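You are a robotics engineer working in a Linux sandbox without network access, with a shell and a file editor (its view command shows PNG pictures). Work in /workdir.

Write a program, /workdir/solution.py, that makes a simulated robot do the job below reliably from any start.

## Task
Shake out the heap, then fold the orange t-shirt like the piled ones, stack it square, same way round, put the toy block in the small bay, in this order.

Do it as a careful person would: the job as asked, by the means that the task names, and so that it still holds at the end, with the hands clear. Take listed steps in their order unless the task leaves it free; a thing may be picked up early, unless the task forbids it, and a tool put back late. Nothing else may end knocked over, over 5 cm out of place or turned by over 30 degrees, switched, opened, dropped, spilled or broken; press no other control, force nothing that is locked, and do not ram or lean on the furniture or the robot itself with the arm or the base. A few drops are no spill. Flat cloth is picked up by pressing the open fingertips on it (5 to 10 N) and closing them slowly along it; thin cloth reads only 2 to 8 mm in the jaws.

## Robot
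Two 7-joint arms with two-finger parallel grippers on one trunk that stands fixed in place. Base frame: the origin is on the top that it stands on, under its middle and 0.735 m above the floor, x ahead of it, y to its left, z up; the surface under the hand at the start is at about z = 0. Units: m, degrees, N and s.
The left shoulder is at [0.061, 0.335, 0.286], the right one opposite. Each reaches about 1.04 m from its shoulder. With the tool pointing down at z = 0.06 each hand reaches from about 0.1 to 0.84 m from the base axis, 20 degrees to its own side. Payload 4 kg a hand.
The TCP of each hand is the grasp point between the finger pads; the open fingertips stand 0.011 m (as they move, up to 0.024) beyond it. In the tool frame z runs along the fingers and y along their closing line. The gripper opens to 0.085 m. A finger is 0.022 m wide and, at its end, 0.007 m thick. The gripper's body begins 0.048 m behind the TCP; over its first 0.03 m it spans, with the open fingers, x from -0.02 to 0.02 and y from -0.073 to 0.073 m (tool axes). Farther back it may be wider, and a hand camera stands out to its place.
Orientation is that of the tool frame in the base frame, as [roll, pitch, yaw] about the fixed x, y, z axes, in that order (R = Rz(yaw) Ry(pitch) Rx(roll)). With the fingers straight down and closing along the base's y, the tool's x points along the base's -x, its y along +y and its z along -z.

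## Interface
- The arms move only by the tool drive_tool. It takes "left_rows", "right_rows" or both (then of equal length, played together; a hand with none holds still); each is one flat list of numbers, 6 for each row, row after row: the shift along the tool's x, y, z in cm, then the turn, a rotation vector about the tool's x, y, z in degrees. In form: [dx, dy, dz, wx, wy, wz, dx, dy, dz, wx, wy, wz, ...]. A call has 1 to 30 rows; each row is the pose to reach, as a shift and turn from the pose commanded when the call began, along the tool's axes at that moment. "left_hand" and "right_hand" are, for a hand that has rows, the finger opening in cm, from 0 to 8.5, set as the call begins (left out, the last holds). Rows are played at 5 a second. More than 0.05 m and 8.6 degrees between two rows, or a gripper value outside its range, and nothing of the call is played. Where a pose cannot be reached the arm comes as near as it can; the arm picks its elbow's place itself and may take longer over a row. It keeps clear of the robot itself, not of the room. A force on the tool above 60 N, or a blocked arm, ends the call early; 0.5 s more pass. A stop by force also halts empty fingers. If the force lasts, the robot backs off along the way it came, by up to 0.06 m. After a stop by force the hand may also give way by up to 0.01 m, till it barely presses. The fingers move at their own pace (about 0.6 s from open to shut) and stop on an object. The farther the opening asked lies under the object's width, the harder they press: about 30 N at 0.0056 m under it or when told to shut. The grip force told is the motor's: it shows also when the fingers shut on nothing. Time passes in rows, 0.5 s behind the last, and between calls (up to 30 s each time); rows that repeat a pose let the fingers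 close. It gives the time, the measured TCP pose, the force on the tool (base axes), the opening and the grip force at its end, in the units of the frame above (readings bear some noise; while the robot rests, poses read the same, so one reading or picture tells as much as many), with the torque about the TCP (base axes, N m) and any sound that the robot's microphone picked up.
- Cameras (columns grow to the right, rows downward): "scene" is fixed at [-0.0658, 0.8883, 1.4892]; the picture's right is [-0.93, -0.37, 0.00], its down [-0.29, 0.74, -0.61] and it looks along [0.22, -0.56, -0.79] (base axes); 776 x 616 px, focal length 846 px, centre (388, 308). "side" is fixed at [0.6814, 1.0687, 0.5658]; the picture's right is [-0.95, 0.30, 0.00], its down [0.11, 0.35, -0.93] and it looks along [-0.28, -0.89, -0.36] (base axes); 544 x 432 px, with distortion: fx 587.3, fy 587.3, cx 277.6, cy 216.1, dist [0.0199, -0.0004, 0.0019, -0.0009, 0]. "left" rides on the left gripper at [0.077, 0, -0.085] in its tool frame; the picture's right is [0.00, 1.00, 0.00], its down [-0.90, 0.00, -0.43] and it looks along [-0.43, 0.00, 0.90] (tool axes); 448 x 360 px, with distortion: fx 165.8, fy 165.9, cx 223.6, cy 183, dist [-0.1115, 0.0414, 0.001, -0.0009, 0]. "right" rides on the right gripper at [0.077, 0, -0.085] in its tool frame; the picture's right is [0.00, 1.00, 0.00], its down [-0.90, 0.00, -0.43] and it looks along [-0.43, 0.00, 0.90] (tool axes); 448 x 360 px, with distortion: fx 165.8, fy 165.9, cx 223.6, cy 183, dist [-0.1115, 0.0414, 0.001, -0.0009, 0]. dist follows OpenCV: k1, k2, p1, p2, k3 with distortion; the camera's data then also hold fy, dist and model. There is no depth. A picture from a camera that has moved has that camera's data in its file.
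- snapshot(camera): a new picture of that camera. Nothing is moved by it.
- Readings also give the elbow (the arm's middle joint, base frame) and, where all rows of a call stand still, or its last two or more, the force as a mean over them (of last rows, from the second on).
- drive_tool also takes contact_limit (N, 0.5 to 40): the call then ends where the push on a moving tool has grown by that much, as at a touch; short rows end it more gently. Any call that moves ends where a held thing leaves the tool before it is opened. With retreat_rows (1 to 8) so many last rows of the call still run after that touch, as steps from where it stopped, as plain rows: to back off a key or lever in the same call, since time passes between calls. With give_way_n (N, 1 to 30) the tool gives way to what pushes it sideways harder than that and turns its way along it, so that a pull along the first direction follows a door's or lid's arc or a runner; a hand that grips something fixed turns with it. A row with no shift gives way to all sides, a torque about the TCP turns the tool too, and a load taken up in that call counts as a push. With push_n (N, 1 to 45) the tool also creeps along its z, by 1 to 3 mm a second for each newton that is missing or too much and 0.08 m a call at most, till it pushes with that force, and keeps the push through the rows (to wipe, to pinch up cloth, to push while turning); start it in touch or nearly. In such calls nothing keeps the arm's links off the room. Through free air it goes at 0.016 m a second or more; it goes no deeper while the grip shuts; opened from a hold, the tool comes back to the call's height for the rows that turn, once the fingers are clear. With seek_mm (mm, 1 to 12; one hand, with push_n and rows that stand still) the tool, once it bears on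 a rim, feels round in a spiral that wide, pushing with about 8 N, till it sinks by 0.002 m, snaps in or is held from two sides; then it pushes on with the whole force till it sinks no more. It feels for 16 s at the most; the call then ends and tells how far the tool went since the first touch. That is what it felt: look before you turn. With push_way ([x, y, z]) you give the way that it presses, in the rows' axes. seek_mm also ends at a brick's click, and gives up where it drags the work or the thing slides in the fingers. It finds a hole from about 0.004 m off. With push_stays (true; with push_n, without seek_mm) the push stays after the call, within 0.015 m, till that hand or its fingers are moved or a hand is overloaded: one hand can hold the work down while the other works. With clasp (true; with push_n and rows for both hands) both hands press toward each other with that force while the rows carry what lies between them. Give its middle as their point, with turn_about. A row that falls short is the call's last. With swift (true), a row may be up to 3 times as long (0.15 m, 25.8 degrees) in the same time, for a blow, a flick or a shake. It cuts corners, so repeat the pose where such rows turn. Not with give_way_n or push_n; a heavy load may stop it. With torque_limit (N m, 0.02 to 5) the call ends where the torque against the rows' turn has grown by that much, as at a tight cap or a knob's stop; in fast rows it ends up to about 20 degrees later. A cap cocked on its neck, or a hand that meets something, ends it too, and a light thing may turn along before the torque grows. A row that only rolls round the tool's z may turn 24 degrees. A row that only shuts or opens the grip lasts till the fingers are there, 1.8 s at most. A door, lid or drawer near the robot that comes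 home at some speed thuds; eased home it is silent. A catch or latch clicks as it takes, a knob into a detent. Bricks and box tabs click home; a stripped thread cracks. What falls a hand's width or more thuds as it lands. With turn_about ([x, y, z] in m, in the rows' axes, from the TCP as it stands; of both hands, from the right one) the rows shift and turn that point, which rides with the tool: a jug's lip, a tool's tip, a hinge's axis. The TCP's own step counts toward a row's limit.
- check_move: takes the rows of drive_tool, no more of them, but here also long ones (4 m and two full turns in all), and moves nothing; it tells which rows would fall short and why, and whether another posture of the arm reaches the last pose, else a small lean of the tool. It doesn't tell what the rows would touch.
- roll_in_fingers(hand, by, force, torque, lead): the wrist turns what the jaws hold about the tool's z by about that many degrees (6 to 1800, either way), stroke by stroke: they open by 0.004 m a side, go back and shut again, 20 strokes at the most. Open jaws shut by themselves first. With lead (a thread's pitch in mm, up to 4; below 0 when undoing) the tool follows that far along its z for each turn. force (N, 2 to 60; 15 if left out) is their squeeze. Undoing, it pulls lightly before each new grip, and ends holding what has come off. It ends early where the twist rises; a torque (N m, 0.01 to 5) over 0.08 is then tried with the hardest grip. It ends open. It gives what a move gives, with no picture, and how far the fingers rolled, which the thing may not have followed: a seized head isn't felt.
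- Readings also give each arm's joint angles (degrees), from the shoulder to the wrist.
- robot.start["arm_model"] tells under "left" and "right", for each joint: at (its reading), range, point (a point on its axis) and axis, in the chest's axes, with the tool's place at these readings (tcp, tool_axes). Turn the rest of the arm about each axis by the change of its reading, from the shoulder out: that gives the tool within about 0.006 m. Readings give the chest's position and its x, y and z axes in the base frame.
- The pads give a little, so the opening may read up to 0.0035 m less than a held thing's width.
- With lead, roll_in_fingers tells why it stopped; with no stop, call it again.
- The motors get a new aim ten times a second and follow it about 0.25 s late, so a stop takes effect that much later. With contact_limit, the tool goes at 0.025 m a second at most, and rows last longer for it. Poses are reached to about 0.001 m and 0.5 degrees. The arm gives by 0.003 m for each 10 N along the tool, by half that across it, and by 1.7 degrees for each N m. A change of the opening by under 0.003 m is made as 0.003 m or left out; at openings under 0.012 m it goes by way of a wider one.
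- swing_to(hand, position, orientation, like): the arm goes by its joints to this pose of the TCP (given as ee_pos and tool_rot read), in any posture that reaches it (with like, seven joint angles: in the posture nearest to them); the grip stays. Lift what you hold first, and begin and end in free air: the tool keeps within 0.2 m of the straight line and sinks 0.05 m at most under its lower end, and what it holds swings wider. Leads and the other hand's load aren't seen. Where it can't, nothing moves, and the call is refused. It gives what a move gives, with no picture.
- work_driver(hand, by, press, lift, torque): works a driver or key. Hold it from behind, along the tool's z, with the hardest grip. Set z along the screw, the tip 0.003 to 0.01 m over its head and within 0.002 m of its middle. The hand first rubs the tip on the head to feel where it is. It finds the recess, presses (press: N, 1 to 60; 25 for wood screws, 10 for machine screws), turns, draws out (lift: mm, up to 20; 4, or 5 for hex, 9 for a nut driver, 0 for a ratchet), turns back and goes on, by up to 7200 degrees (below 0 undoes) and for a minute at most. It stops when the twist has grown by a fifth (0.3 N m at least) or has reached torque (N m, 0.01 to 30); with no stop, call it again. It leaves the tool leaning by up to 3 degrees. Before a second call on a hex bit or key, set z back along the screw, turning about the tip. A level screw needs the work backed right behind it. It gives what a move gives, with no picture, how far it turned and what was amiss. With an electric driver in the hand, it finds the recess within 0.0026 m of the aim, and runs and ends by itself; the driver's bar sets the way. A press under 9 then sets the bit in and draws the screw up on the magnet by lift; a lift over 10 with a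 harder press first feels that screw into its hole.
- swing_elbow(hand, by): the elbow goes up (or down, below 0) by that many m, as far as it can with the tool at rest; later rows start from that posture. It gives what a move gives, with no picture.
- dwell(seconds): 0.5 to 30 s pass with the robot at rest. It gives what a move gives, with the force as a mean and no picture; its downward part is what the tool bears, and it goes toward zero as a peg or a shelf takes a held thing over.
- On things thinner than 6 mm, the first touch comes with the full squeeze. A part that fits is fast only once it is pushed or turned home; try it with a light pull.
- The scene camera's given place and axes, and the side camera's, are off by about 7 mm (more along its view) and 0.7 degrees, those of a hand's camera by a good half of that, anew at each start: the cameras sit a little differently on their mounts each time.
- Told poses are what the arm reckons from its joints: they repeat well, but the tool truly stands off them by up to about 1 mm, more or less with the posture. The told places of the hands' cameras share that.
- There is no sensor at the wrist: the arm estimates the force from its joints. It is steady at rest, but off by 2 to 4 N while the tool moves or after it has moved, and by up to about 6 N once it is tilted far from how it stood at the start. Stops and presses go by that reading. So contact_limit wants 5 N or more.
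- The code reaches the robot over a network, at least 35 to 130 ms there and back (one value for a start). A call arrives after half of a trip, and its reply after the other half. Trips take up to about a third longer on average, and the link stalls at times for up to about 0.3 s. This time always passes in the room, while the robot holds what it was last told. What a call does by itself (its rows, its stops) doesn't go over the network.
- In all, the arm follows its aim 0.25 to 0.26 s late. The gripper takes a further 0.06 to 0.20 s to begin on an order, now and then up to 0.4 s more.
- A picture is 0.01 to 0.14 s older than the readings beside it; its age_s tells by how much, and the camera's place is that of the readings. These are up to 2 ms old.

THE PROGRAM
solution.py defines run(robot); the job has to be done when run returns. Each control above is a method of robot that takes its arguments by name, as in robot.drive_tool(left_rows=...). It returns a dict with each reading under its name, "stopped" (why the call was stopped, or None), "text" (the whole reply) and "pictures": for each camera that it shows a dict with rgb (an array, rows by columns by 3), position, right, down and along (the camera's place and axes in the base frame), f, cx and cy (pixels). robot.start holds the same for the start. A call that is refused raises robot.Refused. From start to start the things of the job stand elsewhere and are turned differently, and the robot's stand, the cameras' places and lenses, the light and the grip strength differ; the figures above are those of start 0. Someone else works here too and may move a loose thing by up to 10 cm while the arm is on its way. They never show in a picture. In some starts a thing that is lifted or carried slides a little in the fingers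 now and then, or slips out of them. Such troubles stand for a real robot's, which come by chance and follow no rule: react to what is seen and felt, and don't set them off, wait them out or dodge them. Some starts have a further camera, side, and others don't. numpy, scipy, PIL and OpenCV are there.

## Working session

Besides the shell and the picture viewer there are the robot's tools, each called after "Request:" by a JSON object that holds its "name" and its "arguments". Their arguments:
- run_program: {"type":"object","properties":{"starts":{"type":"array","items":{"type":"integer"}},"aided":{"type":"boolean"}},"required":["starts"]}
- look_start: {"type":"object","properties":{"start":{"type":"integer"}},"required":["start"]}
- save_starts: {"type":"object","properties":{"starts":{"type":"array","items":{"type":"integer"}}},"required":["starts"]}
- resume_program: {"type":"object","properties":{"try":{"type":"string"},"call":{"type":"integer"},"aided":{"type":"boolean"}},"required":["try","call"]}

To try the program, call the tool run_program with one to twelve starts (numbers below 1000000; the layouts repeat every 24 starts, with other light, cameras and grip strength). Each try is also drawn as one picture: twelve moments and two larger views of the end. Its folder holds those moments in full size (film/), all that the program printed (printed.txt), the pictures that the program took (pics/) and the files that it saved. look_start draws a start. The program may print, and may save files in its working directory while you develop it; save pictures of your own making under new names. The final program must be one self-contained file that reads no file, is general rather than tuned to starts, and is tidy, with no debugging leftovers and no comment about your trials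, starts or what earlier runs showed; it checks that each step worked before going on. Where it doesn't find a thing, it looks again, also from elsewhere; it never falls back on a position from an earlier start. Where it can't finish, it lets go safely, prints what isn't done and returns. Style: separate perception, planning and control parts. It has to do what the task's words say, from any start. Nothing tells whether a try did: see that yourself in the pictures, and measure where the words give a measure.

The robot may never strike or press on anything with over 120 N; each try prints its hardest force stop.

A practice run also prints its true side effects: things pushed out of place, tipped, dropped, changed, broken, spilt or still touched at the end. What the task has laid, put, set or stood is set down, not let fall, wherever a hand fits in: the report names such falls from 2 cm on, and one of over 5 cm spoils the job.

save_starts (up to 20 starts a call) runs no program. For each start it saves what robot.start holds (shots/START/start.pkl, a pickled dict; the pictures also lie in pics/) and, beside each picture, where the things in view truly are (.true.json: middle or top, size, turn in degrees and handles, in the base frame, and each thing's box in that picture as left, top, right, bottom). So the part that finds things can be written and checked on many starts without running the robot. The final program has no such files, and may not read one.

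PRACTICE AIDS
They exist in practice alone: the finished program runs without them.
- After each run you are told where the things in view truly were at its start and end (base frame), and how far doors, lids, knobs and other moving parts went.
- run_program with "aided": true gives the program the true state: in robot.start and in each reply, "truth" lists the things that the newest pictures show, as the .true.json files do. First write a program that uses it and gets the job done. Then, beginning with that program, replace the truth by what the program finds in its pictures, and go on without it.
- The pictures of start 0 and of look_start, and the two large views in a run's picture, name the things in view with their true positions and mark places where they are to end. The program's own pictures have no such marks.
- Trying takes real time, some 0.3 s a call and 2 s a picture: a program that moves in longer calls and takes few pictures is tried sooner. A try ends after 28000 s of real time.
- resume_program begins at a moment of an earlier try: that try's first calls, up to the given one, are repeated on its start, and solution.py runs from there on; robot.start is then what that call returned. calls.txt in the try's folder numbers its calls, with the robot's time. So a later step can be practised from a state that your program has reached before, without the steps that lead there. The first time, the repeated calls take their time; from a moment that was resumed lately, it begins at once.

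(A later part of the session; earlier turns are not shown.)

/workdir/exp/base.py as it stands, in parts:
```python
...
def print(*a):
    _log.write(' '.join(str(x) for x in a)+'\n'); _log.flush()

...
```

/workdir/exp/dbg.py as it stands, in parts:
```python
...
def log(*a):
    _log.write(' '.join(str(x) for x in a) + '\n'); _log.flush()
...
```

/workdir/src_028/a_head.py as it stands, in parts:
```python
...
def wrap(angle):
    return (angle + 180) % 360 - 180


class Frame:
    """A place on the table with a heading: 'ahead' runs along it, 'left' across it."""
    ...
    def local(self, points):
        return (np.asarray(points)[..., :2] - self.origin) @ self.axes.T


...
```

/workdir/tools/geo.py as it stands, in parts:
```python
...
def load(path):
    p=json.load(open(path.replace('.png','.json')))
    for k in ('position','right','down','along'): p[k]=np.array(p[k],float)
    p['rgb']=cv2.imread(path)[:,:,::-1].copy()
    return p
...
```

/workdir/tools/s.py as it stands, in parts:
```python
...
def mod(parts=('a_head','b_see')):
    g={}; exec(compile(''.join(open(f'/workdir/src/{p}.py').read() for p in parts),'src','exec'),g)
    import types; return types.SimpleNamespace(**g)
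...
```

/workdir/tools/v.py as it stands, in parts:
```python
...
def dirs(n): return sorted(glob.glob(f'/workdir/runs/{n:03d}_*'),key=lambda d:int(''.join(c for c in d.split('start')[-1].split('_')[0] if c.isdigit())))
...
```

```bash
cd /workdir && sed -n 255,275p src/c_plan.py; grep -n "SETBACK\|CRASH\|leant" runs/030_start*/log.txt; python -m tools.fin 030; python -m tools.widths 030; python -m tools.pinches 030
```

```text
                + hang_and_lay(laid, {hand: TUNE["heap"][hand][4] + flips[hand] for hand in HANDS}))
    return [beats(flips) for flips in either_way_round(0, 0)[:2]]


def shake_again(sleeves, laid, tray):
    """Take a shirt that lies badly by its cuffs, or farther in where the tray is near, and shake and lay it anew."""
    grips, half, heading = {}, HANG_WIDTH / 2, sleeves.frame.heading
    for hand in HANDS:
        cuff = Frame(sleeves.tips[hand], heading)
        inset = min((0, 0.015, 0.03, 0.045), key=lambda inset: tray.contains(cuff.at(0.008, -SIDE[hand] * inset), 0.025))
        grips[hand] = cuff.at(0.008, -SIDE[hand] * (0.014 + inset))
        half -= inset / 2

    def beats(turns):
        ways = {hand: Way(grips[hand], PRESS, heading + turns[hand]) for hand in HANDS}
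        return (pinch(ways, 0.05) + [Beat({hand: way._replace(z=0.05) for hand, way in ways.items()})]
                + hang_and_lay(laid, turns, half))
    return [beats(turns) for turns in either_way_round(90, -90)]


def hang_and_lay(laid, turns, taut=HANG_WIDTH / 2):
runs/030_start4738/log.txt:279:SETBACK fold_in_half stopped in row 4 (left hand): the held thing left the tool; the commanded pose is now the measured one
4615 T 215x181 all [232 201] w [157 167 183 190 195 188] off [-1  5] 0.7 | box 89,98 -111,78 -106,-72 101,-86 neck [101  15] top 83 open 0.27
4639 T 212x186 all [221 194] w [171 176 178 193 193 192] off [-2  4] 0.4 | box 82,105 -107,81 -102,-79 95,-85 neck [95  7] top 83 open 0.26
4659 T 211x183 all [225 190] w [174 173 183 186 187 171] off [5 2] -0.3 | box 98,75 -102,84 -102,-72 104,-84 neck [106  -4] top 85 open 0.26
4696 T 209x183 all [232 193] w [176 184 183 180 186 174] off [-4  0] -6.8 | box 98,63 -97,86 -106,-73 89,-103 neck [ 93 -16] top 85 open 0.26
4727 T 218x166 all [231 180] w [151 156 165 170 176 147] off [ 1 -5] -5.3 | box -99,78 -112,-68 106,-85 106,53 neck [ 98 -10] top 89 open 0.25
4738 T 213x178 all [226 202] w [162 164 172 180 194 196] off [-3 -2] -2.3 | box 88,82 -102,85 -109,-76 81,-106 neck [98 -3] top 80 open 0.26
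4752 T 209x172 all [226 191] w [156 157 168 177 185 187] off [-1  5] 4.1 | box 84,92 -107,75 -99,-77 89,-88 neck [94  9] top 83 open 0.25
4782 T 209x187 all [224 199] w [170 176 184 188 194 194] off [0 7] -0.1 | box 91,89 -109,85 -99,-77 100,-84 neck [97  9] top 85 open 0.26
4809 T 218x206 all [235 216] w [180 197 209 210 215 198] off [-1 -3] -3.0 | box 90,94 -108,88 -110,-85 83,-120 neck [106   0] top 82 open 0.31
4837 T 211x180 all [230 189] w [169 172 182 186 185 187] off [-3 10] -0.9 | box -103,92 -109,-71 80,-92 83,96 neck [98 11] top 85 open 0.26
4867 T 208x193 all [219 210] w [172 177 191 206 209 208] off [-4  1] -1.9 | box 75,97 -109,85 -112,-75 82,-106 neck [97 -8] top 82 open 0.28
4894 T 219x188 all [237 201] w [169 176 186 191 199 167] off [2 9] -1.7 | box 87,102 -97,87 -105,-64 116,-59 neck [103  15] top 83 open 0.27
4615 k0  107  160  136  156  164 |  154  152  165  147  177 |  151  186  162  192  201
4639 k1  122  170  144  164  168 |  164  160  168  168  172 |  161  192  174  192  194
4659 k2  133  156  140  151  157 |  173  133  175  148  177 |  157  160  174  179  190
4696 k3  117  171  136  152  161 |  162  165  170  143  183 |  160  167  180  180  193
4727 k4   95  170  136  156  173 |  150  150  156  138  167 |  147  138  154  162  180
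4738 k5  113  171  144  168  177 |  165  161  162  162  169 |  162  189  163  195  202
4752 k6  119  166  149  150  172 |  161  149  164  154  171 |  154  180  156  186  191
4782 k7  125  181  142  172  182 |  166  159  178  167  183 |  163  174  173  194  199
4809 k8  124  172  156  178  185 |  177  137  182  168  189 |  174  215  188  206  216
4837 k9  122  158  142  154  158 |  166  154  160  156  166 |  164  189  170  186  189
4867 k10  140  183  155  181  189 |  171  179  182  188  192 |  162  204  174  208  210
4894 k11  128  166  148  159  165 |  154  125  160  148  168 |  151  161  172  183  201
strip: true shoulder,hem; seen shoulder,hem; all | halved: true fold,collar; seen fold,collar; all | stacked
mean     120  169  144  162  171 |  164  152  168  157  176 |  159  180  170  189  197
030 4615 7 len 0.269 L 4.0 R 2.0 | True len 0.414 twist 0
030 4639 7 len 0.278 L 2.7 R 2.7 | True len 0.412 twist 1
030 4659 3 len 0.275 L 2.7 R 3.6 | True len 0.393 twist 1
030 4696 16 len 0.279 L 2.0 R 2.0 | True len 0.401 twist 1
030 4727 23 len 0.275 L 2.4 R 5.2 | False len 0.341 twist -8
030 4738 10 len 0.269 L 2.4 R 2.8 | True len 0.414 twist -2
030 4752 0 len 0.281 L 2.3 R 3.6 | False len 0.327 twist 7
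030 4782 6 len 0.279 L 2.0 R 3.2 | True len 0.410 twist -0
030 4809 9 len 0.286 L 2.4 R 3.3 | True len 0.404 twist -1
030 4837 13 len 0.279 L 2.4 R 2.7 | True len 0.397 twist 1
030 4867 19 len 0.271 L 2.0 R 3.2 | True len 0.412 twist -1
030 4894 22 len 0.272 L 2.5 R 3.2 | True len 0.400 twist -0
```

View /workdir/out/a.png

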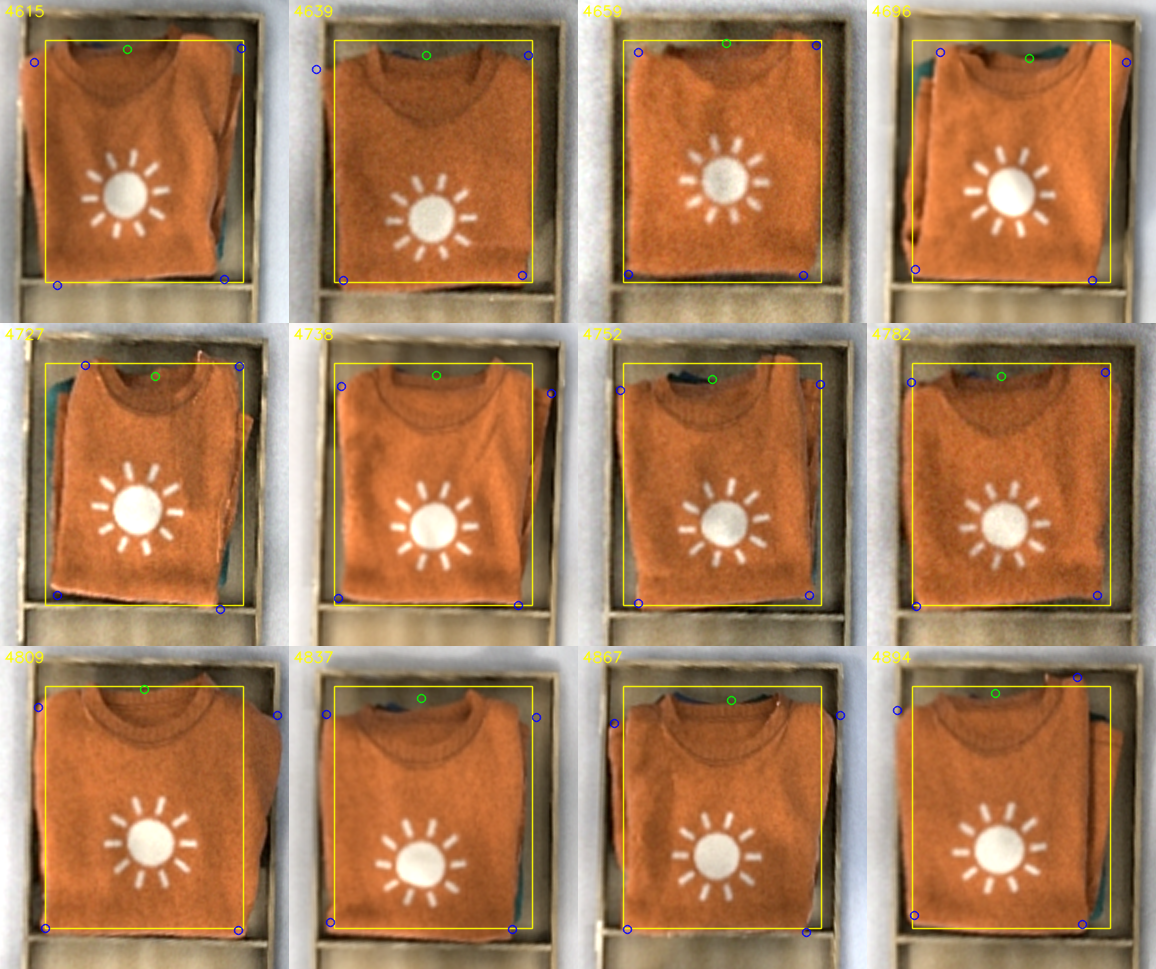

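```bash
cd /workdir && ls tools; cat tools/fin.py tools/overlay.py tools/strips.py; ls runs/030_start4615 | head -80
```

```text
cal.py
cal2.py
chain.py
collar.py
crease.py
cyc.py
drawn.py
dry.py
ease.py
fin.py
first.py
flap.py
flap2.py
flaps16.py
flapsbig.py
flapsort.py
flare.py
geo.py
grips.py
half.py
heapgrip.py
joints.py
kin.py
mock.py
mock2.py
mont.py
neck.py
neckrow.py
overlay.py
pinches.py
place.py
rooms.py
s.py
seq.py
sidefolds.py
sides.py
st.py
stages.py
strips.py
swivel.py
v.py
widths.py
"""python -m tools.fin RUN [cols]: the end state on the pile: measures and a montage"""
from tools.s import *
from tools.stages import fused
import re,ast
S=mod()
def info(d):
    txt=open(d+'/log.txt').read(); L=txt.split('\n')
    T=[l for l in L if l.startswith('  truth')]
    P=re.findall(r'pile true \[(.*?)\] (\S+)',txt); P=S.Frame(np.array(P[-1][0].split(),float),float(P[-1][1])) if P else None
    t=None
    if T:
        m=re.match(r'  truth (\[.*?\]) (\[\[.*?\]\]) (\[.*?\]) (\S+) (\S+) (.*)',T[-1]); t=[np.array(ast.literal_eval(x)) for x in m.groups()]
    return txt,P,t
if __name__=='__main__':
  ims=[];lab=[]
  for d in dirs(int(sys.argv[1])):
    n=d.split('start')[-1]; txt,P,t=info(d); m=re.findall(r'= is_stacked (\w+) \[(.*?)\] (\S+) (\S+) x (\S+) all (\[.*?\]) widths (\[.*?\]) off (\[.*?\]) (\S+)',txt)
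    if not m: print(n,'-'); continue
    m=m[-1]; row='%s %s %sx%s all %s w %s off %s %s'%(n,m[0][0],m[3][2:],m[4][2:],*[np.rint(1000*np.array(x[1:-1].split(),float)).astype(int) for x in m[5:8]],m[8])
    B=S.Frame(np.array(m[1].split(),float),float(m[2])); F=P or B
    if t: c=F.local(t[5])*1000; row+=' | box %s neck %s top %d open %.2f'%(' '.join('%d,%d'%tuple(q) for q in c),np.rint(F.local(t[2])*1000).astype(int),t[4]*1000,t[3])
    print(row)
    f=sorted(glob.glob(d+'/s5*_right.pkl'))[0 if len(sys.argv)>3 else -1]; res=0.0009
    for f in sorted(glob.glob(d+'/s5*_right.pkl')): name=os.path.basename(f).split('_')[0]
    o=fused(d,name,(0.29,0.26),res,0.06,F.heading,F.origin); H,W=o.shape[:2]
    for l,w,c in ((.217,.178,(0,255,255)),):
        q=F.local(S.Box(F.origin,F.heading,l,w).corners()); cv2.polylines(o,[np.c_[W/2-q[:,1]/res,H/2-q[:,0]/res].astype(np.int32)],True,c,1,cv2.LINE_AA)
    if t:
        for q,col in [(t[2],(0,255,0))]+[(q,(255,0,0)) for q in t[5]]:
            a,b=F.local(q); cv2.circle(o,(int(W/2-b/res),int(H/2-a/res)),4,col,1,cv2.LINE_AA)
    ims.append(o); lab.append(n)
  cv2.imwrite('out/a.png',mont(ims,int(sys.argv[2]) if len(sys.argv)>2 else 4,1.0,lab))
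"""python -m tools.overlay RUN..: outlines of the stacked shirts in their own frame, with proxies for neatness"""
from tools.s import *
import re
S=mod(); res=0.0005; W=560; im=np.full((W,2*W,3),255,np.uint8); acc=np.zeros((W,W)); N=0; R=[]
px=lambda q:np.c_[W/2-q[:,1]/res,W/2-q[:,0]/res].astype(np.int32)
for run in sys.argv[1:]:
  for d in dirs(int(run)):
    txt=open(d+'/log.txt').read(); n=d.split('start')[-1]; fs=sorted(glob.glob(d+'/s5*_right.pkl'))
    if not fs: continue
    c=re.search(r'cal \[(.*?)\] \[(.*?)\]',txt); cal=np.array(c[2].split(),float)/1000
    P=re.findall(r'pile true \[(.*?)\] (\S+)',txt)[-1]; P=S.Frame(np.array(P[0].split(),float),float(P[1]))
    v=S.View(pk(fs[-1]),0.02,cal); g=S.Grid(S.Box(P.origin,P.heading,.36,.36),0.001); m=S.find_cloth([v],g,0.062); o=g.outline(m); B=S.fitted_box(o,P.heading); loc=B.local(o); pts=B.local(g.points[m])
    out=[loc[:,0].max()-B.length/2,loc[:,1].max()-B.width/2,-loc[:,0].min()-B.length/2,-loc[:,1].min()-B.width/2]
    lo,hi=np.percentile(pts,(2,98),axis=0); pout=[loc[:,0].max()-hi[0],loc[:,1].max()-hi[1],lo[0]-loc[:,0].min(),lo[1]-loc[:,1].min()]
    mb=S.bounding_box(o).facing(P.heading); fill=m.sum()*1e-6/mb.length/mb.width
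    row=np.r_[1000*np.r_[B.length,B.width,mb.length,mb.width,hi-lo,out,pout,P.local(mb.origin)],100*fill,S.wrap(mb.heading-P.heading)]
    print(run,'%4s/%2d'%(n,int(n)%24),' '.join('%4.0f'%x for x in row))
    if abs(S.wrap(B.heading-P.heading))<7:
        R.append(row); q=px(P.local(o)); cv2.polylines(im,[q],True,tuple(int(x) for x in np.random.randint(0,200,3)),1,cv2.LINE_AA); a=np.zeros((W,W),np.uint8); cv2.fillPoly(a,[q],1); acc+=a; N+=1
print('             fit  fit  min  min  pct  pct outF outL outB outR pF   pL   pB   pR  offA offL fill turn'); R=np.array(R); print('mean      ',' '.join('%4.0f'%x for x in R.mean(0))); print('sd        ',' '.join('%4.0f'%x for x in R.std(0)))
im[:,W:]=(255-200*acc/N)[...,None].astype(np.uint8)
for l,w,c in ((.229,.189,(0,0,255)),(.217,.178,(0,160,0))):
    for k in (0,W): cv2.polylines(im,[px(S.Box((0,0),0,l,w).corners())+(k,0)],True,c,1)
cv2.imwrite('out/a.png',im)
"""python -m tools.strips RUN [starts]: the shirt spread, after each side fold and halved"""
from tools.s import *
from tools.stages import fused
import re
S=mod(); ims=[]; res=float(os.environ.get('RES',0.0019)); cols=int(os.environ.get('COLS',2))
for d in dirs(int(sys.argv[1])):
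    n=d.split('start')[-1]
    if sys.argv[2:] and n not in sys.argv[2:]: continue
    F=None; row=[]; seen=set()
    for l in open(d+'/log.txt'):
        if ' snap ' in l: name=l.split()[-1].split('_')[0]
        m=re.match(r'= is_spread True \[(.*?)\] (\S+)',l)
        if m: F=S.Frame(np.array(m[1].split(),float),float(m[2]))
        if F and name not in seen and l.startswith(('= is_spread True','= is_narrow','= is_halved')):
            seen.add(name); k=len(row); w,c=[(0.53,0),(0.4,-0.065),(0.27,0),(0.27,0)][min(k,3)]
            o=fused(d,name,(0.48,w),res,0.004+0.003*k,F.heading+180,F.at(-0.205,c))
            if k>=2:
                for x in (-0.09,0.09): u=int((w/2+x)/res); o[::4,u]=(255,0,0)
            row.append(o)
    if row:
        o=np.hstack(row); W=int(1.48/res); o=np.pad(o,((0,0),(0,max(0,W-o.shape[1])),(0,0)))[:,:W].copy(); cv2.putText(o,n,(2,12),0,0.45,(0,0,255),1); ims.append(o)
cv2.imwrite('out/a.png',mont(ims,cols,1.0,['']*len(ims)))
block_right.pkl
blockb_right.pkl
calls.txt
film
film.png
log.txt
pics
printed.txt
s1_left.pkl
s1_right.pkl
s1b_left.pkl
s1b_right.pkl
s1c_left.pkl
s1c_right.pkl
s3_left.pkl
s3_right.pkl
s3b_left.pkl
s3b_right.pkl
s4_left.pkl
s4_right.pkl
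s5_right.pkl
s6_right.pkl
solution.py
stack_right.pkl
sv_left.pkl
sv_right.pkl
svb_right.pkl
```

```bash
cd /workdir && python -m tools.overlay 030; RES=0.0019 python -m tools.strips 030
```

```text
030 4615/ 7  214  180  231  198  208  177   15    5    1   14   16    7    5   16    4   -0   77    0
030 4639/ 7  210  185  218  194  201  177    7    4    2    4   12    8    6    8   -5    1   83    1
030 4659/ 3  209  182  224  189  200  174   11    3    4    5   14    7   10    9    3   -2   79    1
030 4696/16  211  182  224  196  206  175   14    5    4    6   14    9    8    9   -2   -4   78   -4
030 4727/23  217  165  229  180  209  158   12    2    2   12   16    7    6   15    0  -12   76   -3
030 4738/10  214  178  223  203  204  175   10   13    1   12   15   15    5   13   -3   -7   76   -0
030 4752/ 0  210  171  221  192  200  167   11    6    2   12   16    9    7   14   -0   -1   76    8
030 4782/ 6  209  185  225  196  202  180    9    2    4   12   13    7    8   12    0    2   80   -1
030 4809/ 9  217  205  233  214  208  197   16    3    1    7   20    7    6   11    3   -8   82   -1
030 4837/13  211  178  227  186  204  173   14    3    1    7   17    6    6    8   -4    6   82   -1
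030 4867/19  206  193  215  209  199  191    8    5    3    9   11    7    7   10   -6   -3   81    1
030 4894/22  217  187  234  200  210  180   16    2    1   11   18    6    6   14    5    2   76    0
             fit  fit  min  min  pct  pct outF outL outB outR pF   pL   pB   pR  offA offL fill turn
mean        212  183  225  196  204  177   12    4    2    9   15    8    7   12   -0   -2   79    0
sd            3   10    5    9    4   10    3    3    1    3    2    2    1    3    3    5    3    3
```

View /workdir/out/a.png

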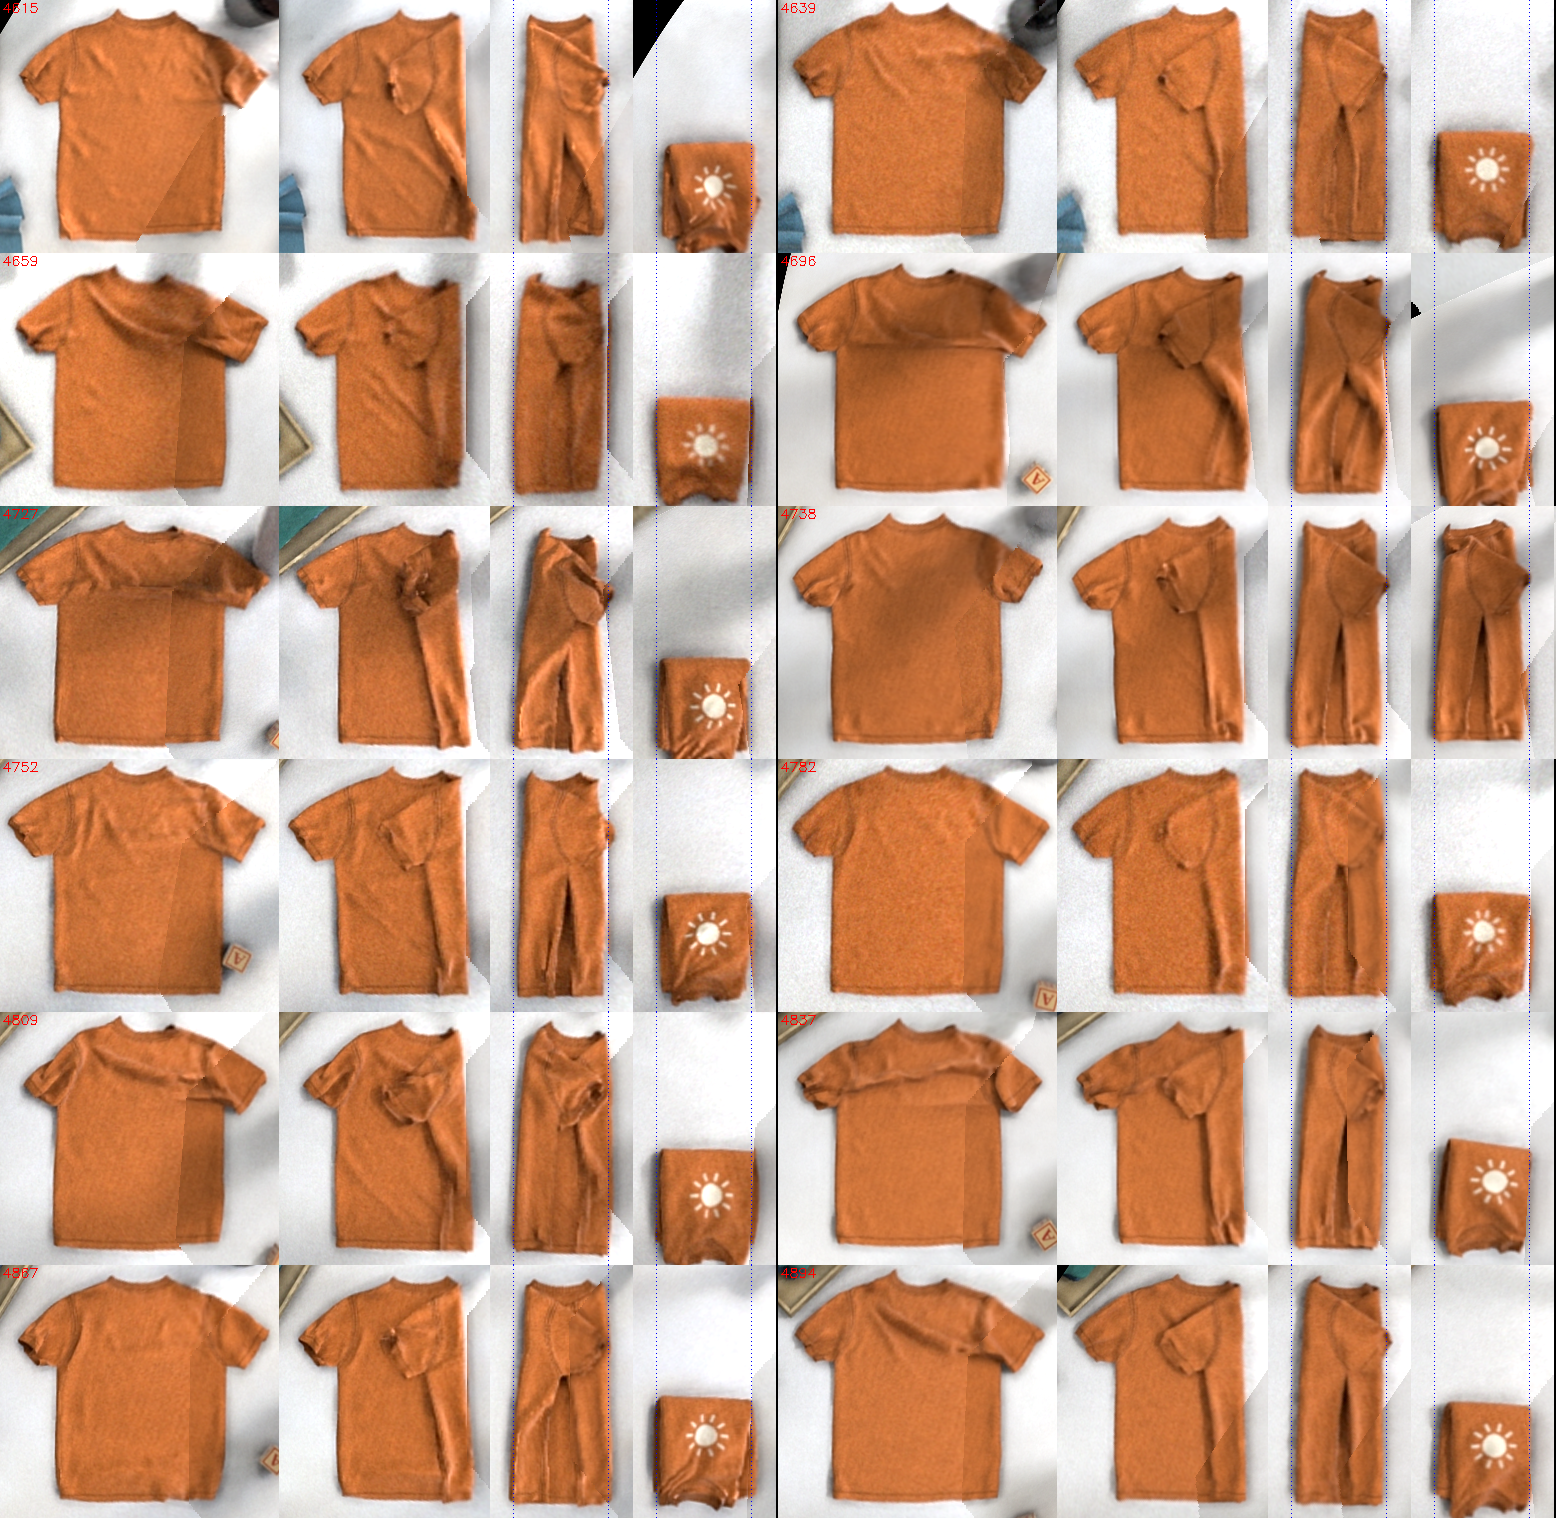

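```bash
cd /workdir && cat tools/s.py tools/stages.py | head -90; cat > tools/hem.py <<'EOF'
"""python -m tools.hem RUN: where hem corners, neck and outline ends lie, halved and stacked (aided only)"""
from tools.s import *
import re,ast
S=mod(); R=[]
for run in sys.argv[1:]:
  for d in dirs(int(run)):
    n=d.split('start')[-1]; t=None; out={}
    for l in open(d+'/log.txt'):
        m=re.match(r'  truth (\[.*?\]) (\[\[.*?\]\]) (\[.*?\]) (\S+) (\S+) (.*)',l)
        if m: t=[np.array(ast.literal_eval(x)) for x in m.groups()]
        m=re.match(r'= (is_halved|is_stacked) (\w+) \[(.*?)\] (\S+) (\S+) x (\S+) all \[(.*?)\]',l)
        if m and t is not None:
            B=S.Frame(np.array(m[3].split(),float),float(m[4])); L=float(m[5]); allL=float(m[7].split()[0]); c=B.local(t[1]); nk=B.local(t[2])
            out[m[1]+(m[2] if m[1]=='is_halved' else '')]=1000*np.r_[L,allL,c[:,0]+L/2,nk[0]+L/2]
    if len(out)==3:
        row=np.concatenate([out[k] for k in ('is_halvedFalse','is_halvedTrue','is_stacked')]); R.append(row); print(n,' | '.join(' '.join('%4.0f'%x for x in row[k:k+7]) for k in (0,7,14)))
row=np.mean(R,0); print('mean',' | '.join(' '.join('%4.0f'%x for x in row[k:k+7]) for k in (0,7,14)))
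row=np.std(R,0); print('sd  ',' | '.join(' '.join('%4.0f'%x for x in row[k:k+7]) for k in (0,7,14)))
EOF
python -m tools.hem 030; grep -m1 -A30 '"name": "folded teal' shots/0/pics/000_scene.true.json | head -50; python - <<'EOF'
import json,glob
f=sorted(glob.glob('/workdir/shots/*/pics/*scene*.true.json'))[0]
j=json.load(open(f)); th=j['things'] if isinstance(j,dict) else j
for t in th:
    if 'shirt' in t['name'] or 'bay' in t['name']: print(t)
print({k:v for k,v in j.items() if k!='things'} if isinstance(j,dict) else '')
EOF
```

```text
from tools.v import *
import json,time
def mod(parts=('a_head','b_see')):
    g={}; exec(compile(''.join(open(f'/workdir/src/{p}.py').read() for p in parts),'src','exec'),g)
    import types; return types.SimpleNamespace(**g)
def truth(i):
    T={}
    for f in glob.glob(f'/workdir/shots/{i}/pics/*.true.json'):
        for t in json.load(open(f))['things']: T[t['name']]=t
    return T
def start(i): return pk(f'/workdir/shots/{i}/start.pkl')
"""python -m tools.stages RUN tags [starts]: overhead views of the shirt at the tagged looks."""
from tools.s import *
S=mod()
def fused(d,tag,size=0.56,res=0.002,z=0.005,heading=None,centre=None):
    P=[pk(f) for f in sorted(glob.glob(f'{d}/{tag}_left.pkl')+glob.glob(f'{d}/{tag}_right.pkl'))]
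    if not P: return None
    V=[S.View(p,0.03) for p in P]
    if centre is None:
        m=S.find_cloth(V,S.TABLE_GRID,z); centre=S.TABLE_GRID.points[m].mean(0) if m is not None else np.mean([p['position'][:2] for p in P],0)
    if heading is None: heading=S.heading_of(P[0]['position']-P[1]['position'])-90 if len(P)>1 else 0
    size=np.broadcast_to(size,2)
    g=S.Grid(S.Box(centre,heading,*size),res); X=np.dstack([g.points,np.full(g.points.shape[:2],z)]); out=np.zeros(X.shape); best=np.full(X.shape[:2],9.)
    for v in V:
        u,w=v.project(X); im=cv2.remap(v.camera['rgb'].astype(np.float32),u,w,cv2.INTER_CUBIC)*np.median(v.image/(v.camera['rgb']+4.),axis=(0,1))
        dist=np.linalg.norm(X-v.position,axis=2)+(cv2.remap(v.clear,u,w,cv2.INTER_LINEAR)<0.99)-0.15*(v is V[-1]); k=dist<best; out[k]=im[k]; best=np.minimum(best,dist)
    return np.ascontiguousarray(np.clip(out*235,0,255).astype(np.uint8)[::-1,::-1,::-1])
if __name__=='__main__':
    run=int(sys.argv[1]); tags=sys.argv[2].split(','); res=float(sys.argv[3]); cols=int(sys.argv[4]); only=sys.argv[5:]
    ims=[];lab=[]
    for t in tags:
        for d in dirs(run):
            n=d.split('start')[-1]
            if only and n not in only: continue
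            small=t[:2] in ('s4','s5','he')
            o=fused(d,t,0.34 if small else 0.54,res*(0.34/0.54 if small else 1),z=0.06 if t[:2]=='s5' else 0.015 if t[:2]=='s4' else 0.005)
            if o is not None: ims.append(o); lab.append(n+' '+t)
    cv2.imwrite('out/a.png',mont(ims,cols,1.0,lab))
4615  412  423  401  411  110  117   -7 |  203  209  162  171  111   99  192 |  215  232  199  202  181  160  212
4639  416  427  417  418   99  121   -0 |  202  210  188  191   54   87  206 |  212  221  207  214   94  113  209
4659  383  407  378  383   74   87   -8 |  186  197  158  163  113  112  186 |  211  225  175  183  152  142  211
4696  394  408  377  393   76   99   -8 |  193  205  152  169  101   94  192 |  209  232  163  202  140  125  205
4727  393  411  401  394   90   87   -7 |  194  217  176  164   77  115  196 |  218  231  177  189  113  136  211
4738  404  418  403  408   92   88   -8 |  199  209  183  187   59  111  200 |  213  226  194  209   97  146  211
4752  402  416  400  405   83   93   -8 |  195  206  179  181   70  113  196 |  209  226  198  208  110  134  204
4782  409  417  410  406   97  100  -11 |  195  207  180  176   77  106  195 |  209  224  189  204  143  135  206
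4809  400  420  403  395   99  105   -6 |  206  220  179  172  102   93  205 |  218  235  188  195  179  147  220
4837  396  410  392  398   89   98   -6 |  191  209  174  178   50  102  200 |  211  230  201  212  100  154  216
4867  409  419  417  409  103  106   -8 |  198  206  191  181   87  102  198 |  208  219  199  198  134  125  210
4894  401  417  401  403   86  105   -4 |  197  214  174  176   72  102  195 |  219  237  190  197   91  149  214
mean  402  416  400  402   92  100   -7 |  197  209  175  176   81  103  197 |  213  228  190  201  128  139  211
sd      9    6   12    9   10   11    2 |    5    6   11    8   21    9    5 |    4    5   12    9   31   13    4
{"time_s": 0.0, "things": [{"name": "orange t-shirt", "centre": [0.646, -0.04, 0.032], "corners": [[0.589, 0.068, 0.003], [0.553, 0.024, 0.004], [0.678, -0.163, 0.008], [0.738, -0.097, 0.002]], "top_z": 0.111, "own_corners": [[0.567, -0.034, 0.001], [0.64, -0.036, 0.001], [0.682, -0.145, 0.001], [0.602, 0.043, 0.001]], "lies_open": 0.21, "neck": [0.726, -0.074, 0.005], "box": [200, 252, 278, 343]}, {"name": "toy block", "centre": [0.347, 0.271, 0.02], "size": [0.04, 0.04, 0.04], "yaw": -72.0, "tilt": 0, "foot_top_z": [0.0, 0.04], "box": [291, 444, 315, 473]}, {"name": "small bay", "top": [0.247, -0.442, 0.005], "size": [0.238, 0.07], "yaw": -83.0}, {"name": "folded teal t-shirt", "centre": [0.415, -0.418, 0.036], "size": [0.189, 0.229, 0.021], "yaw": -82.0, "tilt": 0, "foot_top_z": [0.026, 0.047], "box": [348, 165, 449, 231]}, {"name": "folded blue t-shirt", "centre": [0.429, -0.42, 0.015], "size": [0.189, 0.229, 0.021], "yaw": -85.0, "tilt": 0, "foot_top_z": [0.003, 0.027], "box": [347, 180, 433, 236]}, {"name": "memory tray", "centre": [0.385, -0.425, 0.009], "size": [0.25, 0.36, 0.018], "yaw": -83.0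, "tilt": 0, "foot_top_z": [0.0, 0.018], "box": [335, 158, 495, 263]}]}
{'name': 'orange t-shirt', 'centre': [0.646, -0.04, 0.032], 'corners': [[0.589, 0.068, 0.003], [0.553, 0.024, 0.004], [0.678, -0.163, 0.008], [0.738, -0.097, 0.002]], 'top_z': 0.111, 'own_corners': [[0.567, -0.034, 0.001], [0.64, -0.036, 0.001], [0.682, -0.145, 0.001], [0.602, 0.043, 0.001]], 'lies_open': 0.21, 'neck': [0.726, -0.074, 0.005], 'box': [200, 252, 278, 343]}
{'name': 'small bay', 'top': [0.247, -0.442, 0.005], 'size': [0.238, 0.07], 'yaw': -83.0}
{'name': 'folded teal t-shirt', 'centre': [0.415, -0.418, 0.036], 'size': [0.189, 0.229, 0.021], 'yaw': -82.0, 'tilt': 0, 'foot_top_z': [0.026, 0.047], 'box': [348, 165, 449, 231]}
{'name': 'folded blue t-shirt', 'centre': [0.429, -0.42, 0.015], 'size': [0.189, 0.229, 0.021], 'yaw': -85.0, 'tilt': 0, 'foot_top_z': [0.003, 0.027], 'box': [347, 180, 433, 236]}
{'time_s': 0.0}
```

```bash
cd /workdir && cat tools/crease.py; python -m tools.crease 030 2>&1 | tail -20; python -m tools.crease 028 2>&1 | tail -20; grep -A6 "own_corners\|truth" runs/030_start4696/log.txt | grep truth | tail -8
```

```text
"""python -m tools.crease RUN..: where the creases came to lie, against the mirror of the hands' own paths"""
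from tools.s import *
import re
S=mod()
def outline(d,tag,cal,near):
    V=[S.View(pk(f'{d}/{tag}_{h}.pkl'),0.02,cal[h]) for h in S.HANDS]; return S.cloth_outline(V,near,0.006)
for run in sys.argv[1:]:
  for d in dirs(int(run)):
    txt=open(d+'/log.txt').read(); L=txt.split('\n'); n=d.split('start')[-1]
    m=re.findall(r'= is_spread True \[(.*?)\] (\S+)',txt)
    if not m or 'SETBACK fold_side' in txt: continue
    F=S.Frame(np.array(m[-1][0].split(),float),float(m[-1][1])); c=re.search(r'cal \[(.*?)\] \[(.*?)\]',txt)
    cal=dict(zip(S.HANDS,[np.array(x.split(),float)/1000 for x in c.groups()] if c else [np.zeros(3)]*2))
    idx=[i for i,l in enumerate(L) if re.match(r'\w+ strain',l)]+[len(L)]; segs=[L[a:b] for a,b in zip(idx,idx[1:]) if L[a].startswith('side ')]
    tags=sorted({os.path.basename(f).split('_')[0] for f in glob.glob(d+'/s3*_right.pkl')})
    if len(segs)!=2 or len(tags)<2: continue
    row=[n]
    for sign,seg,tag in zip((1,-1),segs,tags[-2:]):
        calls=[(l,seg[i+1],seg[i+2]) for i,l in enumerate(seg) if re.match(r'   #\d+ drive',l)]
        k=[i for i,c in enumerate(calls) if "_hand': 0" in c[0]][-1]; r=[i for i,c in enumerate(calls) if "_hand': 2.0" in c[0]][0]
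        pos=lambda l:F.local(np.array(re.findall(r'\[([^\]]*)\]',l)[0].split(','),float)); w=lambda l:float(re.search(r' w (\S+)',l)[1])
        H=sorted([(pos(calls[k][j]),pos(calls[r-1][j]),w(calls[k][j]),w(calls[r-1][j])) for j in (1,2)],key=lambda t:t[0][0])
        sh=S.Shape(outline(d,tag,cal,F.at(-0.2)),F); row+=['|']
        for (a,b,w0,w1),st in zip(H,(-0.31,-0.05)):
            row+=['%3d %+3d w%2d'%(sign*500*(a[1]+b[1]),1000*sign*(sh.side(sign,st)-(a[1]+b[1])/2),w1*1e4)]
        row+=['mid %3d'%(1000*sign*sh.side(sign,-0.2))]
    print(*row)
4615 | 190 -115 w33  94  -4 w23 mid  82 |  69  -1 w23  83  -6 w28 mid  75
4639 |  81  +1 w23  92  +0 w32 mid  86 |  69  +0 w27  84  +0 w23 mid  78
4659 |  83  -4 w23  91 -10 w32 mid  80 |  71  -1 w27  83  +0 w23 mid  79
4696 | 194 -118 w31  88  +3 w25 mid  82 |  72 -10 w28  81  -1 w25 mid  71
4727 |  81 -10 w36  91  -5 w23 mid  76 |  75 -21 w23  86  +0 w23 mid  73
4738 |  93 -15 w20  91  -1 w23 mid  80 |  75 -11 w28  84  +0 w23 mid  75
4752 |  80  +1 w21  90  +0 w23 mid  86 |  68  -3 w23  81  -4 w28 mid  73
4782 |  84  -4 w23  93  -2 w23 mid  85 |  76  -8 w28  88  -1 w23 mid  79
4809 |  81  -1 w28  92  +7 w20 mid  92 |  74  -4 w23  86  +0 w23 mid  78
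4837 |  79  -3 w23  88  -5 w23 mid  83 |  71  -9 w27  83  -2 w23 mid  72
4867 |  84  -1 w23  93  +7 w23 mid  87 |  75  -6 w23  88  +6 w23 mid  82
4894 |  81  +1 w25  91  +1 w25 mid  85 |  64  +2 w28  77  +1 w25 mid  73
4039 | 189 -113 w23  88  -3 w31 mid  77 |  75  -9 w23  83  -8 w23 mid  77
4079 | 191 -103 w20  89  +1 w20 mid  89 |  74 -26 w32  74  -9 w23 mid  59
4082 |  82  -2 w23  88  +0 w23 mid  84 |  73  -4 w28  82  -7 w28 mid  72
4120 |  87  +2 w23  91  +3 w23 mid  98 |  81  -3 w28  84  +4 w23 mid  84
4145 |  86  -4 w23  92  +2 w23 mid  87 |  73  +2 w20  83  +3 w23 mid  84
4180 |  80  -5 w23  88  -3 w19 mid  85 |  79  -6 w23  84  +4 w19 mid  80
4205 |  85 -12 w28  90  +3 w20 mid  81 |  76  +0 w23  80  +2 w23 mid  81
4236 |  84 -10 w23  90  -5 w23 mid  83 |  74  -4 w28  83  -4 w23 mid  79
4256 |  88  -6 w23  91  -6 w23 mid  89 |  81 -14 w28  85  -3 w23 mid  77
4292 |  86  -4 w27  92  +0 w23 mid  85 |  76  -7 w23  85  +3 w23 mid  80
4317 |  89  +6 w16  91  +1 w23 mid  99 |  78  -3 w23  83  +2 w23 mid  81
  truth [0.645, 0.215, 0.032] [[0.565, 0.215, 0.001], [0.638, 0.219, 0.001], [0.688, 0.114, 0.001], [0.594, 0.295, 0.001]] [0.727, 0.188, 0.005] 0.2 0.111 [[0.58, 0.318, 0.003], [0.547, 0.272, 0.004], [0.685, 0.095, 0.008], [0.741, 0.165, 0.002]]
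  truth [0.414, 0.305, 0.008] [[0.476, 0.531, 0.002], [0.658, 0.283, 0.005], [0.47, 0.089, 0.001], [0.194, 0.421, 0.003]] [0.429, 0.327, 0.006] 0.67 0.029 [[0.476, 0.531, 0.002], [0.176, 0.428, 0.012], [0.46, 0.081, 0.007], [0.658, 0.283, 0.005]]
  truth [0.352, 0.265, 0.004] [[0.426, 0.522, 0.002], [0.625, 0.281, 0.006], [0.418, 0.024, 0.015], [0.144, 0.386, 0.003]] [0.212, 0.155, 0.002] 0.95 0.027 [[0.426, 0.522, 0.002], [0.131, 0.376, 0.011], [0.395, 0.024, 0.004], [0.625, 0.281, 0.006]]
  truth [0.375, 0.244, 0.007] [[0.503, 0.408, 0.013], [0.62, 0.289, 0.008], [0.418, 0.027, 0.016], [0.341, 0.165, 0.01]] [0.21, 0.16, 0.002] 0.69 0.037 [[0.471, 0.472, 0.008], [0.171, 0.191, 0.01], [0.406, 0.024, 0.007], [0.62, 0.289, 0.008]]
  truth [0.359, 0.272, 0.009] [[0.513, 0.405, 0.014], [0.546, 0.388, 0.015], [0.232, 0.278, 0.026], [0.336, 0.177, 0.012]] [0.217, 0.158, 0.002] 0.46 0.034 [[0.481, 0.471, 0.006], [0.177, 0.202, 0.012], [0.247, 0.108, 0.012], [0.587, 0.337, 0.01]]
  truth [0.477, 0.356, 0.015] [[0.513, 0.41, 0.008], [0.547, 0.4, 0.009], [0.465, 0.384, 0.009], [0.526, 0.316, 0.024]] [0.56, 0.42, 0.008] 0.25 0.046 [[0.473, 0.476, 0.004], [0.352, 0.355, 0.024], [0.463, 0.237, 0.023], [0.611, 0.381, 0.02]]
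  truth [0.377, -0.197, 0.061] [[0.433, -0.168, 0.055], [0.482, -0.212, 0.058], [0.41, -0.171, 0.056], [0.412, -0.249, 0.073]] [0.477, -0.172, 0.048] 0.26 0.085 [[0.456, -0.095, 0.059], [0.264, -0.137, 0.065], [0.307, -0.291, 0.065], [0.502, -0.256, 0.077]]
```

```bash
cd /workdir && cat > tools/skew.py <<'EOF'
"""python -m tools.skew RUN..: the half fold's grips against the skew of the result (aided only)"""
from tools.s import *
import re,ast
S=mod(); R=[]
for run in sys.argv[1:]:
  for d in dirs(int(run)):
    n=d.split('start')[-1]; L=open(d+'/log.txt').read().split('\n'); t=None; row={}
    for i,l in enumerate(L):
        m=re.match(r'  truth (\[.*?\]) (\[\[.*?\]\]) (\[.*?\]) (\S+) (\S+) (.*)',l)
        if m: t=[np.array(ast.literal_eval(x)) for x in m.groups()]
        if re.match(r'\w+ strain',l): tag=l.split()[0]
        m=re.match(r'= (is_halved|is_stacked) (\w+) \[(.*?)\] (\S+) (\S+) x (\S+) all',l)
        if m and t is not None:
            B=S.Frame(np.array(m[3].split(),float),float(m[4])); c=B.local(t[1])*1000; nk=B.local(t[2])*1000
            if m[1]=='is_halved' and m[2]=='False': strip=B; row['strip']=[nk[1],c[:2,1].mean()]
            elif m[1]=='is_halved': row['halved']=[S.wrap(B.heading-strip.heading),nk[1]-c[:2,1].mean(),c[0,0]-c[1,0]]
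            else: row['stack']=[nk[1],c[:2,1].mean(),nk[1]-c[:2,1].mean(),float(l.split()[-3])]
        if re.match(r'   #\d+ drive',l) and "_hand': 0" in l and tag=='half':
            p=[strip.local(np.array(re.findall(r'\[([^\]]*)\]',L[i+j])[0].split(','),float))*1000 for j in (1,2)]; row['grip']=[p[0][0]-p[1][0],p[0][1],p[1][1]]
    if len(row)==4: r=np.concatenate([row[k] for k in ('grip','strip','halved','stack')]); R.append(r); print(n,' '.join('%5.0f'%x for x in r))
print('     dAhd  gL    gR    neck  hem   turn  n-h   dHem  neck  hem   n-h   turn'); R=np.array(R); print('mean',' '.join('%5.0f'%x for x in R.mean(0))); print('sd  ',' '.join('%5.0f'%x for x in R.std(0)))
print(np.round(np.corrcoef(R.T),2)[[0,3,6]])
EOF
python -m tools.skew 028 030
```

```text
4079    23    40   -68   -17    -7     6    -8   -15     1   -19    20    -2
4082    20    58   -74   -21     5    -3    -1     6    -7   -28    21     1
4120    17    56   -80     4     8     3     1     6    -2    -2    -1    -0
4145    11    52   -72    -6    -3     2   -20     2     1   -11    13     2
4180    25    35   -67    -1     7    -2    -6   -15     4   -22    25    -0
4205    18    50   -70     9     5    -4     9     9    21   -20    41    -0
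4236    15    53   -70    -5     9    -1   -11    -1     3   -24    27     0
4256     8    63   -75    -6     2    -2   -14    -4    -3   -11     8    -2
4292     9    59   -71     0     2     1    -2     1    15   -21    36    -1
4317    17    64   -70   -11     5     4   -20    -2   -15    -1   -13    -3
4615     3    44   -58    -0    -3    -1    -5    -8     9    -2    11     1
4639    -1    49   -68    -6    -3    -1     1    -3     3     1     3     0
4659    10    68   -53    -7     7     2   -15    -5    -5    -7     2    -0
4696     6    26   -69   -11    -5    10   -11   -16    -3   -16    13    -7
4727     5    33   -56    -2     5     8   -15    12     4   -12    16    -5
4738   -14    41   -55   -16     2     1   -22    -4     6   -14    20    -2
4752     2    44   -63   -17     2    -1   -16    -1    -4   -14    10     4
4782     1    53   -69   -15    -4     1   -15     5     1   -17    18    -0
4809     4    51   -78     6     6     1    -6     7    10    -9    19    -3
4837     7    51   -66    -3     4    -1     5    -4     4   -29    33    -1
4867     5    58   -76    -9     6     2   -26    10    -9   -10     2    -2
4894    18    52   -61    -6     4     0    -4    -1     8   -19    27    -2
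     dAhd  gL    gR    neck  hem   turn  n-h   dHem  neck  hem   n-h   turn
mean     9    50   -68    -6     2     1    -9    -1     2   -14    16    -1
sd       9    10     7     8     5     3     9     8     8     8    13     2
[[ 1.    0.14 -0.34  0.14  0.26 -0.08  0.36 -0.13 -0.08 -0.29  0.15  0.08]
 [ 0.14  0.05 -0.21  1.    0.38 -0.2   0.49  0.27  0.62  0.19  0.25 -0.11]
 [ 0.36 -0.05 -0.19  0.49  0.09 -0.37  1.    0.01  0.57 -0.28  0.52  0.16]]
```

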